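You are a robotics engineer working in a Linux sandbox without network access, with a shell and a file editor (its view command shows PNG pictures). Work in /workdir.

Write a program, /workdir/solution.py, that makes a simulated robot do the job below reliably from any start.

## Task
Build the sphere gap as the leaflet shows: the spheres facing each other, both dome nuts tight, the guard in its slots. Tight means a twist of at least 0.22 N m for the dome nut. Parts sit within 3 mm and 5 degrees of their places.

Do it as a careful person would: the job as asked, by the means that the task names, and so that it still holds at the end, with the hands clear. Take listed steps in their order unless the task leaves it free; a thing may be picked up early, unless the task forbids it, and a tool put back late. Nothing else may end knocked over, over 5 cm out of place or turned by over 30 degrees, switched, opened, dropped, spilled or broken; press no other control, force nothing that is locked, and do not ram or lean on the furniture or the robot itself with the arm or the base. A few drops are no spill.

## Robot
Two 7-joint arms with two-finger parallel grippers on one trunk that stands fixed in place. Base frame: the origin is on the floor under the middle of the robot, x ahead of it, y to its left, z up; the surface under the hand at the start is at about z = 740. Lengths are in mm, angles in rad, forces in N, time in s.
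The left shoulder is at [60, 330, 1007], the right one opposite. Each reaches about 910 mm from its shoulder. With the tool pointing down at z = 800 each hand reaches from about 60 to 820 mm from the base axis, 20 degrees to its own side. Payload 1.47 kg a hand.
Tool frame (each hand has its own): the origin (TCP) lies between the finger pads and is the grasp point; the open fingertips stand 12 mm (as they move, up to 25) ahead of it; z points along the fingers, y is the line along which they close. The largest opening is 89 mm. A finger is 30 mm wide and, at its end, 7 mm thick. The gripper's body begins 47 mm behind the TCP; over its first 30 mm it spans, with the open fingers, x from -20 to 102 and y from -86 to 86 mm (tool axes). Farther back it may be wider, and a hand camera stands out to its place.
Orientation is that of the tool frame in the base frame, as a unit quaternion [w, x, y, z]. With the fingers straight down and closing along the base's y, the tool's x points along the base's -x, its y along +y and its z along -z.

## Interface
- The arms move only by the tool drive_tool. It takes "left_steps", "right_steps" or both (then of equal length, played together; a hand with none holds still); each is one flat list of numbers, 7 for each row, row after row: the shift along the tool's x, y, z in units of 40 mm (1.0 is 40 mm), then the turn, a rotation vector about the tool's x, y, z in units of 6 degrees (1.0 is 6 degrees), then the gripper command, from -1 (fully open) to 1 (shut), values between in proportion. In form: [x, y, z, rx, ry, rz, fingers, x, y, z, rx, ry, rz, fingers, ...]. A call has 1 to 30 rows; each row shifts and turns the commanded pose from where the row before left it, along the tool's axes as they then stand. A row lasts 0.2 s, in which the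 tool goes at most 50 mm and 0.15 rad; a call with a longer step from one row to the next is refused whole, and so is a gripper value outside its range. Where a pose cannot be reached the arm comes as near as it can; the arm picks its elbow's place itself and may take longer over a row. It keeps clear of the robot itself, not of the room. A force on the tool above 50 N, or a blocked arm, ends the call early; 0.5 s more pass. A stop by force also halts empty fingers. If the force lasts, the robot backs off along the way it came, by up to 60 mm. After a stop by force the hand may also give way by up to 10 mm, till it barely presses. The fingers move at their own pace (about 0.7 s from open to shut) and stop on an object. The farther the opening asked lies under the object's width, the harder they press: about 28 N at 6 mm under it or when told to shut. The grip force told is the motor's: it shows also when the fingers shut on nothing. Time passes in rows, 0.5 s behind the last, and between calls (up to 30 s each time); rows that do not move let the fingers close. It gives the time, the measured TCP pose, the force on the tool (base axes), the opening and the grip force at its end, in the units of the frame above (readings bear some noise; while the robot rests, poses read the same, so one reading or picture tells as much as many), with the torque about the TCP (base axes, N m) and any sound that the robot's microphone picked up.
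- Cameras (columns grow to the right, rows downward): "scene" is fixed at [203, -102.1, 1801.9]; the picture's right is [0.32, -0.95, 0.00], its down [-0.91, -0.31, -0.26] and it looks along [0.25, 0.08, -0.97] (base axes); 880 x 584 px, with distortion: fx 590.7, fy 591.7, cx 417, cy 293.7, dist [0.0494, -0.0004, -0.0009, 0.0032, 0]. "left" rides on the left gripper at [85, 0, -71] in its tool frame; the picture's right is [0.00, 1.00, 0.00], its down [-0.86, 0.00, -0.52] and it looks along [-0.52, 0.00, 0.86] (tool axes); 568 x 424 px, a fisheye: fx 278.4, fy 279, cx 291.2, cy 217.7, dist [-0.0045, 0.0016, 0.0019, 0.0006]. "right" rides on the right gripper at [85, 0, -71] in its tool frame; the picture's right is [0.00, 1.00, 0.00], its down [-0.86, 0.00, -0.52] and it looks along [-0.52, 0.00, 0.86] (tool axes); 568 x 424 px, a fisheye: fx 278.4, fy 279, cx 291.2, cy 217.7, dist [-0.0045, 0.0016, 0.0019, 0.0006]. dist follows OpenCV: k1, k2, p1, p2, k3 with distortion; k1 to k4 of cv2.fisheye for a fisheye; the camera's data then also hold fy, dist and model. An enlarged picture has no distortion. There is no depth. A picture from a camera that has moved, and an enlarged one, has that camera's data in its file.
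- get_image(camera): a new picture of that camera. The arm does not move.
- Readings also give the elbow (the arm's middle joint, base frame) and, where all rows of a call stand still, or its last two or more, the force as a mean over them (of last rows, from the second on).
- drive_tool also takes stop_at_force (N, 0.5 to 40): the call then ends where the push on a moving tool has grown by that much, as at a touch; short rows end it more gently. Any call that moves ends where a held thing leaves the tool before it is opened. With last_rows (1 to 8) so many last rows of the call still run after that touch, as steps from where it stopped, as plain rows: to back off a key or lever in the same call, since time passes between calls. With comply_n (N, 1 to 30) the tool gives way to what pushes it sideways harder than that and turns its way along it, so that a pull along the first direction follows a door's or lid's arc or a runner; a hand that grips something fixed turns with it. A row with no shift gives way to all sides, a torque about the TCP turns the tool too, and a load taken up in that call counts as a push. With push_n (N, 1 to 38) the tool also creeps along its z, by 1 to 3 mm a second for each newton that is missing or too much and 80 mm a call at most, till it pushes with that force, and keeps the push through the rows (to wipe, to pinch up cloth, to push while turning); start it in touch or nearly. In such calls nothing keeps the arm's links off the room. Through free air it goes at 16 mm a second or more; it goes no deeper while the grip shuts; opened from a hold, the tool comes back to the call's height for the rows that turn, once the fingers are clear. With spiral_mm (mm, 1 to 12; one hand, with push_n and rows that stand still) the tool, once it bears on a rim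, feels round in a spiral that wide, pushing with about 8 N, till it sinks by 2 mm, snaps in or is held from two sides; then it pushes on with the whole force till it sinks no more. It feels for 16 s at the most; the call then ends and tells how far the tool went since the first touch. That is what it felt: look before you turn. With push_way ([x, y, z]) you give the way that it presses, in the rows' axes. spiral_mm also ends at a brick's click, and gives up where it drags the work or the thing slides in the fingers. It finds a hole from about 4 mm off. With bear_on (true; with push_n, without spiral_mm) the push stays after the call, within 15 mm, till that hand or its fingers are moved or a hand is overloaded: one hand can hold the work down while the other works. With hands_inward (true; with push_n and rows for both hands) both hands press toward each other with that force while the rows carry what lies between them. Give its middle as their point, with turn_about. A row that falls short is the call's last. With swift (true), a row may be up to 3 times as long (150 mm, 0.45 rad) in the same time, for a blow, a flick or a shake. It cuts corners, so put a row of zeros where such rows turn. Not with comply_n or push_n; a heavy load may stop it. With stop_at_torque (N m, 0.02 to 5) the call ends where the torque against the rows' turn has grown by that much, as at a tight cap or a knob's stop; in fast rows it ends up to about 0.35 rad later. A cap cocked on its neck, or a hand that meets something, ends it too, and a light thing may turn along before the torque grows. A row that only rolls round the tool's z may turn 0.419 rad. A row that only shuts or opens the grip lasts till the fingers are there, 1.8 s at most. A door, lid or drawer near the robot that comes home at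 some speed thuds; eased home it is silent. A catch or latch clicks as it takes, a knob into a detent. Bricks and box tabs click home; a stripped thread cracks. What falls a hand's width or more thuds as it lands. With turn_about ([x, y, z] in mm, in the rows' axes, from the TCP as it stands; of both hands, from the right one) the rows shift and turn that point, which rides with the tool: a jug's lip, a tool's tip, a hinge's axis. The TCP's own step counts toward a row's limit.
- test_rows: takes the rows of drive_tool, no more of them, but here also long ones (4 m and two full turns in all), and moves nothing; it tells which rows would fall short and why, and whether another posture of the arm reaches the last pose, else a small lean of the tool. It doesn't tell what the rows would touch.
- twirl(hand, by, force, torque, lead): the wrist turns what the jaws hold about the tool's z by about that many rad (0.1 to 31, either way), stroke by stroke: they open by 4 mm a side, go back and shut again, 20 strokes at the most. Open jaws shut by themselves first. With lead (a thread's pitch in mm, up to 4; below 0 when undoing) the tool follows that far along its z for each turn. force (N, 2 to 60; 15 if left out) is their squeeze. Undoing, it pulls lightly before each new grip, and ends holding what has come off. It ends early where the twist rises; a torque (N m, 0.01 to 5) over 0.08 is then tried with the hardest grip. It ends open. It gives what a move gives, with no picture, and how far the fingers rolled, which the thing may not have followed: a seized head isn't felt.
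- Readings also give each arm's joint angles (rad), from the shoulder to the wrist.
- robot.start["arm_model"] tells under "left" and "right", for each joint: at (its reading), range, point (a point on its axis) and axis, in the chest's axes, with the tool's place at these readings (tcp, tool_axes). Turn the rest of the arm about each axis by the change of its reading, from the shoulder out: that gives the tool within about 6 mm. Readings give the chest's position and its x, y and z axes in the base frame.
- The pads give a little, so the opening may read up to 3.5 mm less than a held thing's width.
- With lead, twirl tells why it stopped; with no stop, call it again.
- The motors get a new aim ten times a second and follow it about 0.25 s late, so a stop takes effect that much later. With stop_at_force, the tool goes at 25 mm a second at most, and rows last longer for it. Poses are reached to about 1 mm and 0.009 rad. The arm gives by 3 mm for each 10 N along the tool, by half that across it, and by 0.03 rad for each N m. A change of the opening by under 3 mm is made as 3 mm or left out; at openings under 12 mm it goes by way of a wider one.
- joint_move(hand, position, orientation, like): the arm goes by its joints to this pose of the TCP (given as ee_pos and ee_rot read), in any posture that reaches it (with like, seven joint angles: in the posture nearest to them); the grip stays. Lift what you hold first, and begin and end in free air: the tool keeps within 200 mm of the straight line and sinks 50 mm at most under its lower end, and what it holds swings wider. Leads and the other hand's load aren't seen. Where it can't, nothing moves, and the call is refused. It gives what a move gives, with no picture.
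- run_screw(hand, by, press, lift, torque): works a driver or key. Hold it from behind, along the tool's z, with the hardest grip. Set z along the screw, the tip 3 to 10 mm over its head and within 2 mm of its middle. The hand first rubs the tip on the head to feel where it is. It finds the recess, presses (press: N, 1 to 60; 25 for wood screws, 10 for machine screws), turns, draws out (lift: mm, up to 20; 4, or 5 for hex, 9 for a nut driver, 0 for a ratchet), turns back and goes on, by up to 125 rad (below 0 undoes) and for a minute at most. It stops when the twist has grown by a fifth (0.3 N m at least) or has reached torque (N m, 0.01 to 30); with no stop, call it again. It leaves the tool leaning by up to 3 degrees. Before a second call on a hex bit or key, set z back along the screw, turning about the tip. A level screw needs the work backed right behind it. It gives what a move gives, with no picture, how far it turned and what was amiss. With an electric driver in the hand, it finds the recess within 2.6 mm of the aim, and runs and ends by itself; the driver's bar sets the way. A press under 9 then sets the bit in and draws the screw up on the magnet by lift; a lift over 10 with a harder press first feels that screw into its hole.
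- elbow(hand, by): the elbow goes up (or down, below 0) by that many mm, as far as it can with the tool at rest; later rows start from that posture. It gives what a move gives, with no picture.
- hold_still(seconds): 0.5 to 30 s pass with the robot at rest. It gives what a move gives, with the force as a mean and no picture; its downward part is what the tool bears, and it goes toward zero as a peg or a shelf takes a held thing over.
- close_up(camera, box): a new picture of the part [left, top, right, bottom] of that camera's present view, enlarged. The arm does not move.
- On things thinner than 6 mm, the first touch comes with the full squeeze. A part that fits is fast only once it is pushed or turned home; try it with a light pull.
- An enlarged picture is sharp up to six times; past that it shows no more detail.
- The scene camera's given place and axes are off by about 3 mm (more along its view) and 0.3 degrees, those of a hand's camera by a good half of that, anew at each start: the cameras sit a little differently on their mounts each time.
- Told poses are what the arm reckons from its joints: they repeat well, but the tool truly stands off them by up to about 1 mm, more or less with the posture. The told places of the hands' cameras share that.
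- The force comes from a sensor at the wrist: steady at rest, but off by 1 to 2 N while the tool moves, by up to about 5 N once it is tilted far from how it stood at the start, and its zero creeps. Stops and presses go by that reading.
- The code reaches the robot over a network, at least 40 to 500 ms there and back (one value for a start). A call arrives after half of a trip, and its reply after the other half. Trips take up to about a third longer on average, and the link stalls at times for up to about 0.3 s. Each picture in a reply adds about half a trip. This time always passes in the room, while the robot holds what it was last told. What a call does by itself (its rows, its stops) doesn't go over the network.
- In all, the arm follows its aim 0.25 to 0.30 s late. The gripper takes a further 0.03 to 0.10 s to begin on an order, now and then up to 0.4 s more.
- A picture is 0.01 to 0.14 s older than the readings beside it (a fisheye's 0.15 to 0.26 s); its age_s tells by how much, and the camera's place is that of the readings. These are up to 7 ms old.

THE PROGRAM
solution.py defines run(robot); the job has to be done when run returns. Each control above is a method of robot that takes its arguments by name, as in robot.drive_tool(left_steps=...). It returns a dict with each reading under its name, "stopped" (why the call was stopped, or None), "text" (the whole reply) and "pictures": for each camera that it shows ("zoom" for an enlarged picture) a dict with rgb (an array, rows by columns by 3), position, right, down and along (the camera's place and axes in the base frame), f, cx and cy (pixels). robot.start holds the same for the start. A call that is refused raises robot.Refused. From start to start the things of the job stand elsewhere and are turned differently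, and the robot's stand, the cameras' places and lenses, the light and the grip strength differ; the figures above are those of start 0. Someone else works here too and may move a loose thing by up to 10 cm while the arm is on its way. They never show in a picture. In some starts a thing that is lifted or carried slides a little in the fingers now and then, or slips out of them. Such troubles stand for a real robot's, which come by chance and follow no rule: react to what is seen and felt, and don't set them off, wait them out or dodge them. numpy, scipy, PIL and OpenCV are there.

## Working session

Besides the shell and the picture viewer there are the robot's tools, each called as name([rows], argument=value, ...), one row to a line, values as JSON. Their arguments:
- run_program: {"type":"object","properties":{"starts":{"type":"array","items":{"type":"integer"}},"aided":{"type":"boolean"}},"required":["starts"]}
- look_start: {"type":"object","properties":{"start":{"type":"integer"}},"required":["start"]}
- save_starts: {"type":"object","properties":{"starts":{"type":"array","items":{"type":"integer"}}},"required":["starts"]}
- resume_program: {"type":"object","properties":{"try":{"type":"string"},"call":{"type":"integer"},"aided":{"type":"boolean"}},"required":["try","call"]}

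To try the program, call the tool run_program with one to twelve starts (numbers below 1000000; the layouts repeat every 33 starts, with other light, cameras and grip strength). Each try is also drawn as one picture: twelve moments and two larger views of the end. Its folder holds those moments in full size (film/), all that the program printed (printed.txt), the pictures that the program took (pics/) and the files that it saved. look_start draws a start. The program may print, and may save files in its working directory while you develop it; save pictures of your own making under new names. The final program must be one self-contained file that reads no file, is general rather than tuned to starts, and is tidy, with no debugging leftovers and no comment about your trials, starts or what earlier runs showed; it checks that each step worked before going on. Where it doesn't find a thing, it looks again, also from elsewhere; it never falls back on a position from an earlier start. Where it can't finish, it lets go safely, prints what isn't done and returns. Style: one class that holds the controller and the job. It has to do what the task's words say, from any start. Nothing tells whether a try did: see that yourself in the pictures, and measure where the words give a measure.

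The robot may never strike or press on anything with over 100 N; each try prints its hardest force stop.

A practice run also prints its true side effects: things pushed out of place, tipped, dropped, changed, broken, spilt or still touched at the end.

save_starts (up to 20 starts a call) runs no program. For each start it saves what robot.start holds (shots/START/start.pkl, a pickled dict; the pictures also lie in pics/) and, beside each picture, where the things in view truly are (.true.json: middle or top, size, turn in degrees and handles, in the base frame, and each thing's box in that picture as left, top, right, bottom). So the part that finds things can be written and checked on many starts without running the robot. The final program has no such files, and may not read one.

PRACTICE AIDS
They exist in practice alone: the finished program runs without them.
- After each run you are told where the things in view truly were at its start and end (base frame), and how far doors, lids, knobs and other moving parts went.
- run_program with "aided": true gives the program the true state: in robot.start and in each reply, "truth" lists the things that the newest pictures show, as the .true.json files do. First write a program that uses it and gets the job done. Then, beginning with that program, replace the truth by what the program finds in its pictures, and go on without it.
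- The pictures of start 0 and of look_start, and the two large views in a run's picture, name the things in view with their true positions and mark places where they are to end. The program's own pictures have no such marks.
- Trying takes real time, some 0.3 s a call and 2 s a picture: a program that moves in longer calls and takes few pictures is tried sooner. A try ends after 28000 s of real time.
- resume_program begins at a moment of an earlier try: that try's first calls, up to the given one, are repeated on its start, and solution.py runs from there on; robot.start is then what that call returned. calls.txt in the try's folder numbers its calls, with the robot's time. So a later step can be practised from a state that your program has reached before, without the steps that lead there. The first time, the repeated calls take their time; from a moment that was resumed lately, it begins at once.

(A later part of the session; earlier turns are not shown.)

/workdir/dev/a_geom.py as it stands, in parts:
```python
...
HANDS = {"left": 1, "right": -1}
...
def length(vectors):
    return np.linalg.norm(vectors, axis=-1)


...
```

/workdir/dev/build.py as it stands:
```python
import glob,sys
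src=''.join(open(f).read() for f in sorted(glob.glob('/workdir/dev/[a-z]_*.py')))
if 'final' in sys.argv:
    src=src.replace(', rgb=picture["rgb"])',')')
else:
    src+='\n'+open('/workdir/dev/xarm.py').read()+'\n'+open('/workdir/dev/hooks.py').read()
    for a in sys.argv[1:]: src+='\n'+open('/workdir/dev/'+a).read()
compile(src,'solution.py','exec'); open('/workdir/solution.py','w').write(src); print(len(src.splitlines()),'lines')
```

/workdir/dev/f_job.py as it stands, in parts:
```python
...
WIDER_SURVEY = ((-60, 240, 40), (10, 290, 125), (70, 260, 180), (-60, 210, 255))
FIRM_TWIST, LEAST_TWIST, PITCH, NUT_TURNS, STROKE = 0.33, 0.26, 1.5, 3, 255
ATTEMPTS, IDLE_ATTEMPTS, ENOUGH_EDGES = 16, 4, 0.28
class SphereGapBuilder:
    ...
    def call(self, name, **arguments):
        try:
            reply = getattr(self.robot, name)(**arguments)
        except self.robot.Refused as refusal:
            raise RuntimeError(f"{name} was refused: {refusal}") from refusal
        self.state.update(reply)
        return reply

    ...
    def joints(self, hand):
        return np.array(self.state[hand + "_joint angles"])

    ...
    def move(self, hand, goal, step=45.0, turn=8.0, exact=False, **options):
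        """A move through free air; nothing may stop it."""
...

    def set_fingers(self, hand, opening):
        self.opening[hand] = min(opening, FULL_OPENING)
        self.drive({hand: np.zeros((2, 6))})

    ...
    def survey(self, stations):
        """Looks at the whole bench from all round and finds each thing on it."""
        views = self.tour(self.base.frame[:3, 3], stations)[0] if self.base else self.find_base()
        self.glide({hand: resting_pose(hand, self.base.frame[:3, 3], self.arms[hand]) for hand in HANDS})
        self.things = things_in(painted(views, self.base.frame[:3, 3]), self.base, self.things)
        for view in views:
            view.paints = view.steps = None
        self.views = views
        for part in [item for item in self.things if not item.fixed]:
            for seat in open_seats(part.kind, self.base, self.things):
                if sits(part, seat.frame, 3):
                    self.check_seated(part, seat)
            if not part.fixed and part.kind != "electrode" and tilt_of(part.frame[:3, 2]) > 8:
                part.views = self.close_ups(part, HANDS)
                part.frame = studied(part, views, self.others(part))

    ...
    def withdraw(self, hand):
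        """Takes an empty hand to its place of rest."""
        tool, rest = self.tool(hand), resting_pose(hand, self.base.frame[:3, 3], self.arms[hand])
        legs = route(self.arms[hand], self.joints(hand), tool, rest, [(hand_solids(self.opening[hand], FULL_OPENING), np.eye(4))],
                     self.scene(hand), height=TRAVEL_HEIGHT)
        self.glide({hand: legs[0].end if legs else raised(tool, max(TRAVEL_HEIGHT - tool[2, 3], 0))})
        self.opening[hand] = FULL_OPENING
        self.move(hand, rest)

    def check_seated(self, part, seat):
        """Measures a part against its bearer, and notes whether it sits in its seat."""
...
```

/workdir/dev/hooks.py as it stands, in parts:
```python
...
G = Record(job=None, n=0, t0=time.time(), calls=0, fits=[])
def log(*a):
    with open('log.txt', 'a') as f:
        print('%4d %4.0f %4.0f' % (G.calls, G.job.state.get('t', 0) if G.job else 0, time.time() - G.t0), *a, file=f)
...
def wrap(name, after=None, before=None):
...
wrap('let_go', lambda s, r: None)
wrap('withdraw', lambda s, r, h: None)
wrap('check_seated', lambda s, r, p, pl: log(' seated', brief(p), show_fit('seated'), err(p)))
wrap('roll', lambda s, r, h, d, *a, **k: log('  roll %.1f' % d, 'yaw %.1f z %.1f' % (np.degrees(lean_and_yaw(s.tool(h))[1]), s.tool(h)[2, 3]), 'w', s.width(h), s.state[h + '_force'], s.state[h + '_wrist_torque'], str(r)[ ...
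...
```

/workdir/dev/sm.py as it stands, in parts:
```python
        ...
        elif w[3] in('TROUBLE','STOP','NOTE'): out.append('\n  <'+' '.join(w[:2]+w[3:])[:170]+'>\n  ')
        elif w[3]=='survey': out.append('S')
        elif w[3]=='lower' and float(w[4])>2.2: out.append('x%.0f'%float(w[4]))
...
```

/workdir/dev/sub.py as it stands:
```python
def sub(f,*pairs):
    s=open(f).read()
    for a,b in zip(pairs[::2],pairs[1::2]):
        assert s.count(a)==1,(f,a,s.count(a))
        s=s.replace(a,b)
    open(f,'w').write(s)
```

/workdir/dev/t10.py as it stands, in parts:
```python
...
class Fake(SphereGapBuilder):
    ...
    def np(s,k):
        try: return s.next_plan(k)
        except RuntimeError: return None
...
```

```bash
cd /workdir; cat runs/025_start100/log.txt | sed 's/array//g' | cut -c5-460
```

```text
    0    0 BASE [539. -61. 740.]
   13   12 (-150, 340, 294) [True, True] [1, 1] (([ 0.4, -0.5, -0.2,  2.2, -0.1,  1.4,  2.2]), [-24.9, 369.9, 1289.1]) (([ 0.8, -0.7, -0.7,  2.2, -0.4,  1.5,  2.2]), [-27.0, -461.9, 1259.0]) 
   13   12    reset [1, 1] (([ 0.4, -0.5, -0.2,  2.2, -0.1,  1.4,  2.2]), [-24.9, 369.9, 1289.1]) (([ 0.8, -0.7, -0.7,  2.2, -0.4,  1.5,  2.2]), [-27.0, -461.9, 1259.0]) []
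   31   30 (-150, 340, 294) [True, True] [1, 1] (([ 1.1, -0.7, -0.7,  2.2, -0.4,  1.5,  2.6]), [19.0, 483.9, 1257.8]) (([ 1. , -0.8, -0.8,  2.1, -0.6,  1.6,  2.4]), [-9.2, -514.0, 1230.9]) 
   31   30    reset [1, 1] (([ 1.1, -0.7, -0.7,  2.2, -0.4,  1.5,  2.6]), [19.0, 483.9, 1257.8]) (([ 1. , -0.8, -0.8,  2.1, -0.6,  1.6,  2.4]), [-9.2, -514.0, 1230.9]) []
   50   49 (-150, 340, 294) [True, True] [1, 1] (([ 1.3, -0.8, -0.8,  2.2, -0.5,  1.6,  2.7]), [47.0, 517.9, 1237.0]) (([ 1.2, -1. , -0.8,  2.1, -0.7,  1.8,  2.5]), [22.1, -563.0, 1188.9]) 
   50   49    reset [1, 1] (([ 1.3, -0.8, -0.8,  2.2, -0.5,  1.6,  2.7]), [47.0, 517.9, 1237.0]) (([ 1.2, -1. , -0.8,  2.1, -0.7,  1.8,  2.5]), [22.1, -563.0, 1188.9]) []
   50   49 BASE [540.  90. 740.]
   78   76 (-150, 340, 294) [True, True] [1, 1] (([ 1.4, -1.2, -0.8,  2.1, -0.8,  2. ,  2.6]), [49.1, 593.1, 1146.7]) (([ 2.6, -1.7, -0.4,  2. , -1.1,  2.6, -2.7]), [327.1, -461.9, 1003.2]) 
   84   82    reset [1, 1] (([ 1.4, -1.2, -0.8,  2.1, -0.8,  2. ,  2.6]), [49.1, 593.1, 1146.7]) (([ 0.9, -0.5, -0.5,  2.2, -0.2,  1.5,  2.5]), [3.9, -431.0, 1282.0]) [('right', None, '3.9, -431.0, 1282.0] chest position: [0.1, -0.2, 1007.1] chest axes: [[1.0, 0.0, 0.0], [0.0, 1.0, 0.0], [0.0, 0.0, 1.0]]')]
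  102  100 (-150, 340, 294) [True, True] [1, 1] (([ 1.8, -1.6, -0.7,  2. , -1.1,  2.3,  2.9]), [149.0, 610.0, 1053.1]) (([ 2.4,  0.7, -2.5,  2.2,  0.4,  1.5,  1.8]), [-30.8, -210.0, 1263.1]) 
  107  105    reset [1, 1] (([ 0.7, -0.7, -0.7,  2.1, -0.4,  1.5,  2.1]), [-31.9, 457.9, 1259.0]) (([ 0.9, -0.6, -0.5,  2.2, -0.2,  1.5,  2.5]), [4.9, -433.1, 1281.1]) [('left', None, ''), ('right', None, '')]
  122  119 (50, 160, 185) [True, False] [1, 1] (([ 2.3, -0.7, -1.6,  1.4, -0.7,  1.7,  0.7]), [224.2, 442.9, 1228.0]) (([ 3. , -0.6, -2.1,  1.1, -0.5,  1.6,  0.8]), [253.8, -315.0, 1233.0]) 
  125  123 (-20, 260, 275) [True, False] [1, 1] (([ 1.5, -0.4, -1.3,  1.8, -0.4,  1.5,  1.9]), [106.0, 438.1, 1281.0]) (([ 2.5, -0. , -2.1,  1.7, -0. ,  1.4,  2. ]), [120.0, -320.1, 1297.8]) 
  127  125 (-150, 340, 294) [True, True] [1, 1] (([ 0.9, -0.8, -0.8,  2.1, -0.5,  1.6,  2.3]), [-23.0, 499.9, 1237.1]) (([ 2.5,  0.6, -2.5,  2.2,  0.3,  1.5,  1.9]), [-33.2, -227.1, 1270.1]) 
  130  128    reset [0, 1] (([ 0.9, -0.8, -0.8,  2.1, -0.5,  1.6,  2.2]), [-21.0, 498.9, 1238.0]) (([ 0.9, -0.6, -0.5,  2.2, -0.2,  1.5,  2.5]), [5.1, -433.1, 1281.0]) [('right', None, '')]
  130  128 BASE [640.  -9. 740.]
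  150  151 (-150, 340, 294) [True, True] [1, 0] (([ 1.6, -0.7, -1.1,  1.9, -0.6,  1.6,  2.5]), [106.0, 500.0, 1247.2]) (([ 2.3,  0.2, -2.4,  1.9,  0.1,  1.4,  1.8]), [67.9, -287.9, 1302.1]) 
  154  155    reset [1, 1] (([ 1. , -0.3, -0.8,  1.9, -0.2,  1.4,  2.2]), [65.9, 391.0, 1298.0]) (([ 1. , -0.3, -0.9,  1.9, -0.2,  1.4,  2.1]), [66.1, -395.1, 1297.1]) [('left', None, ''), ('right', None, '')]
  172  174 (-150, 340, 294) [True, True] [1, 1] (([ 1.4,  0.9, -2. ,  1.8,  0.8,  1.7,  1.3]), [134.1, 131.0, 1215.8]) (([ 2.3,  0.2, -2.5,  1.9,  0.1,  1.4,  1.8]), [65.9, -289.0, 1301.9]) 
  177  180    reset [1, 1] (([ 1. , -0.3, -0.9,  1.9, -0.2,  1.4,  2.2]), [69.0, 391.1, 1298.0]) (([ 1. , -0.3, -0.9,  1.9, -0.2,  1.4,  2.1]), [66.0, -394.1, 1297.8]) [('left', None, ''), ('right', None, '')]
  197  201 (-150, 340, 294) [True, True] [1, 1] (([ 2.4,  0.2, -2.5,  1.9,  0.1,  1.4,  1.9]), [65.9, 288.9, 1302.0]) (([ 2.4,  0.2, -2.5,  1.9,  0.1,  1.4,  1.8]), [67.0, -292.0, 1301.9]) 
  202  206    reset [2, 1] (([ 1. , -0.3, -0.9,  1.9, -0.2,  1.4,  2.2]), [69.1, 389.9, 1298.9]) (([ 1. , -0.3, -0.9,  1.9, -0.2,  1.4,  2.1]), [66.0, -397.0, 1297.1]) [('left', None, ''), ('right', None, '')]
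  202  206 BASE [ 440. -110.  740.]
  223  229 (-150, 340, 294) [True, True] [1, 1] (([ 2.5,  1. , -2.6,  2.3,  0.5,  1.7,  1.8]), [-106.0, 184.0, 1206.1]) (([ 0.6, -1. , -0.6,  2.3, -0.5,  1.7,  2.1]), [-113.9, -476.1, 1200.0]) 
  226  233    reset [1, 1] (([ 0.8, -0.8, -0.3,  2.4, -0.2,  1.6,  2.6]), [-50.1, 464.0, 1249.0]) (([ 0.6, -1. , -0.6,  2.3, -0.5,  1.7,  2.1]), [-113.1, -475.9, 1200.0]) [('left', None, '')]
  244  250 (-150, 340, 294) [True, True] [0, 0] (([ 1.1, -0.9, -0.4,  2.3, -0.3,  1.6,  2.8]), [0.1, 514.0, 1233.0]) (([ 0.9, -1.2, -0.6,  2.3, -0.6,  1.9,  2.4]), [-76.9, -553.0, 1149.0]) 
  244  250    reset [0, 0] (([ 1.1, -0.9, -0.4,  2.3, -0.3,  1.6,  2.8]), [0.1, 514.0, 1233.0]) (([ 0.9, -1.2, -0.6,  2.3, -0.6,  1.9,  2.4]), [-76.9, -553.0, 1149.0]) []
  272  275 (-150, 340, 294) [True, True] [0, 0] (([ 2.6, -1.7, -0.5,  2.2, -0.8,  2.5, -2.4]), [324.0, 467.1, 1012.9]) (([ 1.2, -1.4, -0.6,  2.3, -0.7,  2.1,  2.6]), [-23.2, -600.0, 1100.2]) 
  280  283    reset [0, 1] (([ 0.8, -0.8, -0.2,  2.4, -0.2,  1.6,  2.6]), [-49.0, 462.0, 1249.9]) (([ 0.6, -1. , -0.6,  2.3, -0.5,  1.7,  2.1]), [-112.0, -478.9, 1198.0]) [('left', None, ''), ('right', None, '')]
  280  283 BASE [490. 140. 740.]
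  301  303 (-150, 340, 294) [True, True] [1, 1] (([ 0.9, -1. , -0.8,  2.2, -0.7,  1.8,  2.2]), [-56.9, 535.0, 1189.0]) (([ 1.3, -0.8, -0.6,  2.2, -0.4,  1.6,  2.9]), [44.9, -500.8, 1250.2]) 
```

```bash
cd /workdir/dev; python3 - <<'E'
from sub import sub
sub('f_job.py','''    def set_fingers(self, hand, opening):''','''    def unwind(self, hand):
        """Takes a resting arm back to its usual posture, from which the elbow strays with the moves."""
        if np.abs(self.joints(hand) - REST_POSTURE).max() > 0.6:
            with suppress(RuntimeError):
                self.call("joint_move", hand=hand, position=self.state[hand + "_ee_pos"],
                          orientation=self.state[hand + "_ee_rot"], like=list(REST_POSTURE))

    def set_fingers(self, hand, opening):''',
'''FIRM_TWIST, LEAST''','''REST_POSTURE = (0.9, -0.65, -0.65, 2.2, -0.4, 1.55, 2.3)
FIRM_TWIST, LEAST''',
'''self.arms[hand]) for hand in HANDS})
        self.things =''','''self.arms[hand]) for hand in HANDS})
        for hand in HANDS:
            self.unwind(hand)
        self.things =''',
'''        self.move(hand, rest)
''','''        self.move(hand, rest)
        self.unwind(hand)
''')
sub('hooks.py',"wrap('withdraw', lambda s, r, h: None)","wrap('withdraw', lambda s, r, h: None)\nwrap('unwind', lambda s, r, h: length(s.joints(h) - G.q) > 0.05 and log(' unwound', h, G.q, s.joints(h)), lambda s, h: setattr(G, 'q', s.joints(h)))")
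sub('sm.py',"        elif w[3]=='survey'","        elif w[3]=='unwound': out.append('u')\n        elif w[3]=='unreachable': out.append('?')\n        elif w[3]=='survey'")
E
python3 build.py
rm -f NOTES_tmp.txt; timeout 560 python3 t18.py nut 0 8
```

```text
1782 lines
0 L127 nut146/0 rel[-153. -187.] nL1w33 *nL15(9/70)w33 *nR5(5/45)w33 nR1w33  13s
1 L114 nut146/0 rel[-199. -169.] *nL9(11/55)w33 *nL7(5/45)w33 nR1w33  12s
2 L126 nut107/0 rel[-168.  -95.] nR1w33 *nR8(32/45)w33 nR1w33  6s
3 L125 nut107/0 rel[  44. -208.] nR2w33 *gR2w68 *nR4(17/10)w33 *nR6(14/45)w33 nR1w33  59s
4 L23 nut146/0 rel[-144. -300.] *gR6(15/15)w68 *nR8(11/55)w33 *nR6(5/45)w33 nR1w33  11s
5 L121 nut146/0 rel[-132. -109.] *nL8(11/55)w33 *nR5(5/45)w33 nR1w33  14s
6 L113 nut146/0 rel[-150.   20.] nR1w33 *nL7(11/55)w33 nL7(50/30)w33  9s
7 L130 nut146/0 rel[-166.  -21.] *nR7(11/55)w33 nR6(50/30)w33  6s
```

run_program(starts=[352,334,336,337,344,345])

```text
start 352: the program ran to its end; ended at 984 s after 549 calls; force stops 0; side effects: none; picture: runs/026_start352/film.png
truly, at the start (base frame, mm): electrode post middle [299.0, 252.0, 759.0], turned 83.0 degrees; sphere electrode middle [455.0, 14.0, 769.0], turned -168.0 degrees; electrode post middle [582.0, -69.0, 802.0], turned 19.0 degrees; sphere electrode middle [491.0, 179.0, 761.0], turned -107.0 degrees; spark guard middle [552.0, -271.0, 824.0], turned -132.0 degrees; dome nut middle [329.0, -199.0, 752.0], turned 57.0 degrees; dome nut middle [397.0, -260.0, 752.0], turned 58.0 degrees; arrester housing middle [510.0, -420.0, 791.0], turned -90.0 degrees; varistor middle [390.0, -400.0, 751.0], turned -90.0 degrees; electrode holder middle [483.0, 226.0, 760.0], turned -93.0 degrees; varistor middle [390.0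, -470.0, 751.0], turned -90.0 degrees; varistor middle [510.0, -520.0, 751.0], turned -90.0 degrees; leaflet middle [734.0, -23.0, 873.0], turned -87.0 degrees; varistor middle [390.0, -540.0, 751.0], turned -90.0 degrees
truly, at the end (base frame, mm): electrode post middle [490.0, 65.0, 818.0], turned -91.0 degrees; sphere electrode middle [490.0, -81.0, 867.0], turned 88.0 degrees; electrode post middle [490.0, -85.0, 818.0], turned 89.0 degrees; sphere electrode middle [489.0, 59.0, 867.0], turned -92.0 degrees; spark guard middle [490.0, -10.0, 838.0], turned -90.0 degrees; dome nut middle [490.0, 65.0, 884.0], turned 74.0 degrees; dome nut middle [490.0, -85.0, 884.0], turned 68.0 degrees; varistor middle [390.0, -400.0, 751.0], turned -90.0 degrees; arrester housing middle [510.0, -420.0, 791.0], turned -90.0 degrees; varistor middle [390.0, -470.0, 751.0], turned -90.0 degrees; electrode holder middle [482.0, 226.0, 760.0], turned -94.0 degrees; varistor middle [390.0, -540.0, 751.0], turned -90.0 degrees; varistor middle [510.0, -520.0, 751.0], turned -90.0 degrees
Trouble: the post is not where it was.
Trouble: the nut is not where it was.
The sphere gap is built.

start 334: the program ran to its end; ended at 673 s after 447 calls; force stops 0; side effects: none; picture: runs/026_start334/film.png
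truly, at the start (base frame, mm): electrode post middle [545.0, 259.0, 802.0], turned -13.0 degrees; sphere electrode middle [375.0, 23.0, 763.0], turned -164.0 degrees; electrode post middle [408.0, 179.0, 802.0], turned 28.0 degrees; sphere electrode middle [624.0, 40.0, 757.0], turned 78.0 degrees; spark guard middle [551.0, -130.0, 824.0], turned -64.0 degrees; dome nut middle [360.0, -57.0, 752.0], turned 103.0 degrees; dome nut middle [377.0, 108.0, 752.0], turned 171.0 degrees; varistor middle [390.0, -300.0, 751.0], turned -90.0 degrees; arrester housing middle [510.0, -320.0, 791.0], turned -90.0 degrees; varistor middle [390.0, -370.0, 751.0], turned -90.0 degrees; leaflet middle [751.0, -9.0, 873.0], turned -87.0 degrees
truly, at the end (base frame, mm): electrode post middle [490.0, 15.0, 818.0], turned -91.0 degrees; sphere electrode middle [491.0, 19.0, 867.0], turned 88.0 degrees; electrode post middle [490.0, 165.0, 818.0], turned 89.0 degrees; sphere electrode middle [490.0, 160.0, 867.0], turned -93.0 degrees; spark guard middle [491.0, 90.0, 838.0], turned -90.0 degrees; dome nut middle [490.0, 15.0, 884.0], turned 82.0 degrees; dome nut middle [490.0, 165.0, 884.0], turned 164.0 degrees; varistor middle [390.0, -300.0, 751.0], turned -90.0 degrees; arrester housing middle [510.0, -320.0, 791.0], turned -90.0 degrees; varistor middle [390.0, -370.0, 751.0], turned -90.0 degrees; electrode holder middle [433.0, 326.0, 760.0], turned -91.0 degrees; varistor middle [390.0, -440.0, 751.0], turned -90.0 degrees; varistor middle [510.0, -420.0, 751.0], turned -90.0 degrees
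Trouble: the nut is not where it was.
The sphere gap is built.

start 336: the program ran to its end; ended at 681 s after 411 calls; force stops 0; side effects: none; picture: runs/026_start336/film.png
truly, at the start (base frame, mm): electrode post middle [481.0, 306.0, 802.0], turned -174.0 degrees; sphere electrode middle [315.0, 102.0, 757.0], turned 0.0 degrees; electrode post middle [374.0, 184.0, 802.0], turned 155.0 degrees; sphere electrode middle [484.0, 66.0, 767.0], turned -17.0 degrees; spark guard middle [363.0, -128.0, 824.0], turned -93.0 degrees; dome nut middle [539.0, -168.0, 752.0], turned -174.0 degrees; dome nut middle [316.0, -24.0, 752.0], turned -179.0 degrees; electrode holder middle [361.0, 311.0, 760.0], turned -77.0 degrees; leaflet middle [668.0, 113.0, 873.0], turned -90.0 degrees; arrester housing middle [460.0, -320.0, 791.0], turned -90.0 degrees; varistor middle [340.0, -300.0, 751.0], turned -90.0 degrees
truly, at the end (base frame, mm): electrode post middle [440.0, 15.0, 818.0], turned -91.0 degrees; sphere electrode middle [440.0, 160.0, 867.0], turned -91.0 degrees; electrode post middle [440.0, 165.0, 818.0], turned 89.0 degrees; sphere electrode middle [440.0, 19.0, 867.0], turned 88.0 degrees; spark guard middle [440.0, 90.0, 838.0], turned -90.0 degrees; dome nut middle [440.0, 165.0, 884.0], turned -176.0 degrees; dome nut middle [440.0, 15.0, 884.0], turned 149.0 degrees; varistor middle [340.0, -300.0, 751.0], turned -90.0 degrees; arrester housing middle [460.0, -320.0, 791.0], turned -90.0 degrees; varistor middle [340.0, -370.0, 751.0], turned -90.0 degrees; electrode holder middle [361.0, 311.0, 760.0], turned -77.0 degrees; varistor middle [340.0, -440.0, 751.0], turned -90.0 degrees; varistor middle [460.0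, -420.0, 751.0], turned -90.0 degrees
The sphere gap is built.

start 337: the program ran to its end; ended at 2421 s after 1245 calls; force stops 0; side effects: none; picture: runs/026_start337/film.png
truly, at the start (base frame, mm): electrode post middle [326.0, 183.0, 802.0], turned -29.0 degrees; sphere electrode middle [347.0, 55.0, 757.0], turned -10.0 degrees; electrode post middle [399.0, -23.0, 802.0], turned 148.0 degrees; sphere electrode middle [442.0, 180.0, 757.0], turned 23.0 degrees; spark guard middle [523.0, -260.0, 824.0], turned 20.0 degrees; dome nut middle [572.0, 68.0, 752.0], turned -111.0 degrees; dome nut middle [322.0, -75.0, 752.0], turned -179.0 degrees; electrode holder middle [470.0, 272.0, 760.0], turned -90.0 degrees; arrester housing middle [510.0, -370.0, 791.0], turned -90.0 degrees; varistor middle [390.0, -350.0, 751.0], turned -90.0 degrees; leaflet middle [718.0, 38.0, 873.0], turned -87.0 degrees; varistor middle [390.0, -420.0, 751.0], turned -90.0 degrees; varistor middle [510.0, -470.0, 751.0], turned -90.0 degrees; varistor middle [390.0, -490.0, 751.0], turned -90.0 degrees
truly, at the end (base frame, mm): electrode post middle [490.0, 114.0, 818.0], turned -90.0 degrees; sphere electrode middle [490.0, 111.0, 867.0], turned -92.0 degrees; electrode post middle [490.0, -35.0, 818.0], turned 89.0 degrees; sphere electrode middle [491.0, -31.0, 867.0], turned 89.0 degrees; spark guard middle [371.0, 140.0, 824.0], turned 0.0 degrees; dome nut middle [491.0, 112.0, 892.0], turned 166.0 degrees; dome nut middle [490.0, -35.0, 884.0], turned -172.0 degrees; varistor middle [390.0, -350.0, 751.0], turned -90.0 degrees; arrester housing middle [510.0, -370.0, 791.0], turned -90.0 degrees; varistor middle [390.0, -420.0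, 751.0], turned -90.0 degrees; electrode holder middle [470.0, 272.0, 760.0], turned -90.0 degrees; varistor middle [390.0, -490.0, 751.0], turned -90.0 degrees; varistor middle [510.0, -470.0, 751.0], turned -90.0 degrees
Trouble: the electrode is not to be made out in the fingers.
Trouble: the right hand was stopped: stopped in row 11 (right hand): the force on the tool changed by as much as was asked; the commanded pose now lies on the row's line, as far along as the tool got.
Trouble: the nut is not where it was.
Trouble: the nut is not where it was.
Trouble: no nut can be brought to its seat.
Trouble: there is no way for the nut.
Trouble: the right hand was stopped: stopped in row 18 (right hand): the held thing left the tool; the commanded pose is now the measured one.
Trouble: the nut is not where it was.
Trouble: the nut is not where it was.
Trouble: the nut does not come tight.
Trouble: the nut does not come tight.
Trouble: the nut does not come tight.
Trouble: the nut does not come tight.
Trouble: the nut does not come tight.
Not finished: the step 'tighten' and those after it are not done.

start 344: the program ran to its end; ended at 690 s after 449 calls; force stops 0; side effects: none; picture: runs/026_start344/film.png
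truly, at the start (base frame, mm): electrode post middle [634.0, 400.0, 802.0], turned -42.0 degrees; sphere electrode middle [594.0, 175.0, 763.0], turned -35.0 degrees; electrode post middle [482.0, 363.0, 812.0], turned -43.0 degrees; sphere electrode middle [505.0, 48.0, 769.0], turned -163.0 degrees; spark guard middle [475.0, -140.0, 824.0], turned 85.0 degrees; dome nut middle [589.0, -156.0, 752.0], turned 144.0 degrees; dome nut middle [400.0, 38.0, 752.0], turned -102.0 degrees; electrode holder middle [520.0, 324.0, 760.0], turned -82.0 degrees; varistor middle [440.0, -300.0, 751.0], turned -90.0 degrees; arrester housing middle [560.0, -320.0, 791.0], turned -90.0 degrees
truly, at the end (base frame, mm): electrode post middle [540.0, 15.0, 818.0], turned -91.0 degrees; sphere electrode middle [540.0, 161.0, 867.0], turned -92.0 degrees; electrode post middle [540.0, 165.0, 818.0], turned -91.0 degrees; sphere electrode middle [540.0, 20.0, 867.0], turned 89.0 degrees; spark guard middle [540.0, 90.0, 838.0], turned 90.0 degrees; dome nut middle [540.0, 165.0, 884.0], turned 133.0 degrees; dome nut middle [540.0, 15.0, 884.0], turned -93.0 degrees; varistor middle [440.0, -300.0, 751.0], turned -90.0 degrees; arrester housing middle [560.0, -320.0, 791.0], turned -90.0 degrees; varistor middle [440.0, -370.0, 751.0], turned -90.0 degrees; electrode holder middle [520.0, 324.0, 760.0], turned -82.0 degrees; varistor middle [440.0, -440.0, 751.0], turned -90.0 degrees; varistor middle [560.0, -420.0, 751.0], turned -90.0 degrees
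Trouble: the electrode is not where it was.
The sphere gap is built.

start 345: the program ran to its end; ended at 912 s after 514 calls; force stops 0; side effects: none; picture: runs/026_start345/film.png
truly, at the start (base frame, mm): electrode post middle [269.0, 172.0, 802.0], turned 48.0 degrees; sphere electrode middle [367.0, -112.0, 767.0], turned -137.0 degrees; electrode post middle [248.0, -7.0, 802.0], turned -62.0 degrees; sphere electrode middle [370.0, 21.0, 757.0], turned -170.0 degrees; spark guard middle [430.0, -395.0, 824.0], turned 17.0 degrees; dome nut middle [519.0, -64.0, 752.0], turned -150.0 degrees; dome nut middle [279.0, -319.0, 752.0], turned 162.0 degrees; electrode holder middle [396.0, 107.0, 760.0], turned -93.0 degrees; leaflet middle [663.0, -130.0, 873.0], turned -90.0 degrees; arrester housing middle [460.0, -520.0, 791.0], turned -90.0 degrees; varistor middle [340.0, -500.0, 751.0], turned -90.0 degrees; varistor middle [340.0, -570.0, 751.0], turned -90.0 degrees; varistor middle [460.0, -620.0, 751.0], turned -90.0 degrees; varistor middle [340.0, -640.0, 751.0], turned -90.0 degrees
truly, at the end (base frame, mm): electrode post middle [440.0, -185.0, 818.0], turned 89.0 degrees; sphere electrode middle [440.0, -40.0, 867.0], turned -90.0 degrees; electrode post middle [440.0, -35.0, 818.0], turned -90.0 degrees; sphere electrode middle [440.0, -181.0, 867.0], turned 89.0 degrees; spark guard middle [440.0, -110.0, 838.0], turned 90.0 degrees; dome nut middle [440.0, -35.0, 884.0], turned -161.0 degrees; dome nut middle [440.0, -185.0, 884.0], turned -168.0 degrees; varistor middle [340.0, -500.0, 751.0], turned -90.0 degrees; arrester housing middle [460.0, -520.0, 791.0], turned -90.0 degrees; varistor middle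 [340.0, -570.0, 751.0], turned -90.0 degrees; electrode holder middle [396.0, 107.0, 760.0], turned -93.0 degrees; varistor middle [340.0, -640.0, 751.0], turned -90.0 degrees; varistor middle [460.0, -620.0, 751.0], turned -90.0 degrees
Trouble: the nut is not where it was.
Trouble: the right hand was stopped: stopped in row 5 (right hand): the arm was blocked (forearm on something outside); the commanded pose is now the measured one.
The sphere gap is built.
```

```bash
cd /workdir && python3 dev/sm.py 026; wc -l dev/*.py | tail -40
```

```text
026_start334 u S pL pL eR(17/15) slid6@101 eR nL 
  <157 250 TROUBLE in confirm the nut is not where it was ov023 d[ 0.1 -0.1 -0.1] r[ 0. -0. -0.] met 0.03 n1>
   u S nL T0.33 nR T0.33 gR END calls 439 sim 673 real 1293 | worst err  least met (0.03, '157')
026_start336 u u S *eL u pL pL eL eR(10/15) slid13@162 u nR u T0.35 nR u T0.33 gR END calls 403 sim 681 real 1253 | worst err  least met (0.35, '168')
026_start337 u S *eR 
  <38 75 TROUBLE in sight_load the electrode is not to be made out in the fingers ov004 d[5. 0.8 1.1] r[ 0. 6. -0.3] met 0.16 n1>
   
  <39 76 STOP drive_tool stopped in row 1 (right hand): the held thing left the tool; the commanded pose is now the measured one>
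   
  <39 76 TROUBLE in carry_to the right hand was stopped: stopped in row 1 (right hand): the held thing left the tool; the commanded pose is now the measured one ov005 d[5. 0>
   u S *nR 
  <82 170 TROUBLE in lower the right hand was stopped: stopped in row 11 (right hand): the force on the tool changed by as much as was asked; the commanded pose now lies on >
   u S pR x16 u pL u eL eR u nR replan nR T0.35 *gR *nR(30/55) 
  <407 729 TROUBLE in confirm the nut is not where it was ov046 d[-0. 0.3 -0. ] r[-0.1 -0. 0. ] met 0.21 n1>
   u u S nR replan *nR(11/55) replan u *nR(24/70) 
  <470 857 TROUBLE in confirm the nut is not where it was ov053 d[-0.3 -0.4 -0.3] r[0. 0. 0.] met 0.19 n1>
   u S nR replan *nR(30/70) replan *nR(12/55) replan *nR(22/70) slid5@528 
  <541 990 TROUBLE in next_plan no nut can be brought to its seat None d[1.3 0.5 1.1] r[-0. 0.1 0. ] met 0.55 n2>
   u S nR replan *nR(28/70)! 
  <582 1110 TROUBLE in carry_to there is no way for the nut ov066 d[-0.2 -0.5 0. ] r[ 0. -0.1 0. ] met 0.55 n1>
   u S *nR(28/70) 
  <622 1178 STOP drive_tool stopped in row 18 (right hand): the held thing left the tool; the commanded pose is now the measured one>
   
  <622 1178 TROUBLE in carry_to the right hand was stopped: stopped in row 18 (right hand): the held thing left the tool; the commanded pose is now the measured one ov070 d[>
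   u S nR replan *nR(7/55) 
  <678 1286 TROUBLE in confirm the nut is not where it was ov076 d[-0.3 0.2 -0.2] r[-0. -0. 0.] met 0.10 n1>
   u S nR replan *nR(9/55) 
  <732 1382 TROUBLE in confirm the nut is not where it was ov082 d[ 0.2 -0. 0.1] r[ 0. 0. -0.] met 0.13 n1>
   u u S nR 
  <850 1628 TROUBLE in tighten the nut does not come tight ov089 d[ 1.3 -1.9 3. ] r[ 0. 0. -0.] met 0.45 n2>
   u u S 
  <937 1836 TROUBLE in tighten the nut does not come tight ov091 d[1.4 0.1 0.9] r[-0. -0. 0.] met 0.47 n2>
   S 
  <1021 2025 TROUBLE in tighten the nut does not come tight ov093 d[ 0.1 -0.7 0.4] r[-0. 0. 0.] met 0.48 n2>
   S 
  <1104 2216 TROUBLE in tighten the nut does not come tight ov095 d[-0.3 0.4 0.3] r[-0. -0. -0.] met 0.46 n2>
   S 
  <1188 2406 TROUBLE in tighten the nut does not come tight ov097 d[-0.3 -2. -0.3] r[-0. -0. -0.] met 0.43 n2>
   END calls 1197 sim 2421 real 3558 | worst err  least met (0.1, '678')
026_start344 u S *eLw10 *eR(19/4) u pL pL eL eR 
  <179 267 TROUBLE in confirm the electrode is not where it was ov025 d[ 0. -0.4 0.1] r[-0.2 -0.1 -0.5] met 0.26 n1>
   u S eR nR T0.41 nR T0.38 gR END calls 439 sim 690 real 1331 | worst err  least met (0.26, '179')
026_start345 u u S *eR slid7@40 u *eL(21/16)w10 *nR 
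  <88 180 TROUBLE in confirm the nut is not where it was ov011 d[-0.5 0.1 -0.3] r[ 0. 0. -0.] met 0.07 n1>
   S *nR 
  <117 257 TROUBLE in pick the right hand was stopped: stopped in row 5 (right hand): the arm was blocked (forearm on something outside); the commanded pose is now the measu>
   u u S pL pL eR(11/15) eR u nR T0.32 nR T0.33 gR END calls 503 sim 912 real 1546 | worst err  least met (0.07, '88')
026_start352 u S *eL(19/4) *eLw10 pR u *pLw38 *pR(40/45)w38 
  <143 273 TROUBLE in confirm the post is not where it was ov019 d[ 0. -0.2 0. ] r[-0.2 -0.1 0.4] met 0.26 n1>
   S *pR(45/45)w38 u pR eL(10/15) slid4@239 eR u nR 
  <297 546 TROUBLE in confirm the nut is not where it was ov041 d[-0.2 -0.3 -0.1] r[ 0. -0. -0.] met 0.10 n1>
   S nR u T0.34 nR u T0.35 gR END calls 535 sim 984 real 1698 | worst err  least met (0.1, '297')
    33 dev/t10.py
    32 dev/t11.py
    11 dev/t12.py
     8 dev/t13.py
    32 dev/t14.py
    18 dev/t15.py
    17 dev/t16.py
     6 dev/t17.py
    26 dev/t18.py
    15 dev/t19.py
    22 dev/t2.py
    11 dev/t20.py
    23 dev/t21.py
    25 dev/t22.py
    13 dev/t23.py
    16 dev/t24.py
    11 dev/t25.py
    17 dev/t26.py
     8 dev/t3.py
    10 dev/t4.py
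    34 dev/t5.py
    14 dev/t6.py
     4 dev/t7.py
    12 dev/t8.py
    13 dev/t9.py
    11 dev/vs.py
    33 dev/x1.py
    20 dev/x10.py
     8 dev/x2.py
    29 dev/x3.py
    19 dev/x4.py
     6 dev/x5.py
    13 dev/x6.py
    17 dev/x7.py
    16 dev/x8.py
    19 dev/x9.py
     1 dev/xarm.py
    75 dev/xc.py
    54 dev/xlib.py
  2961 total
```

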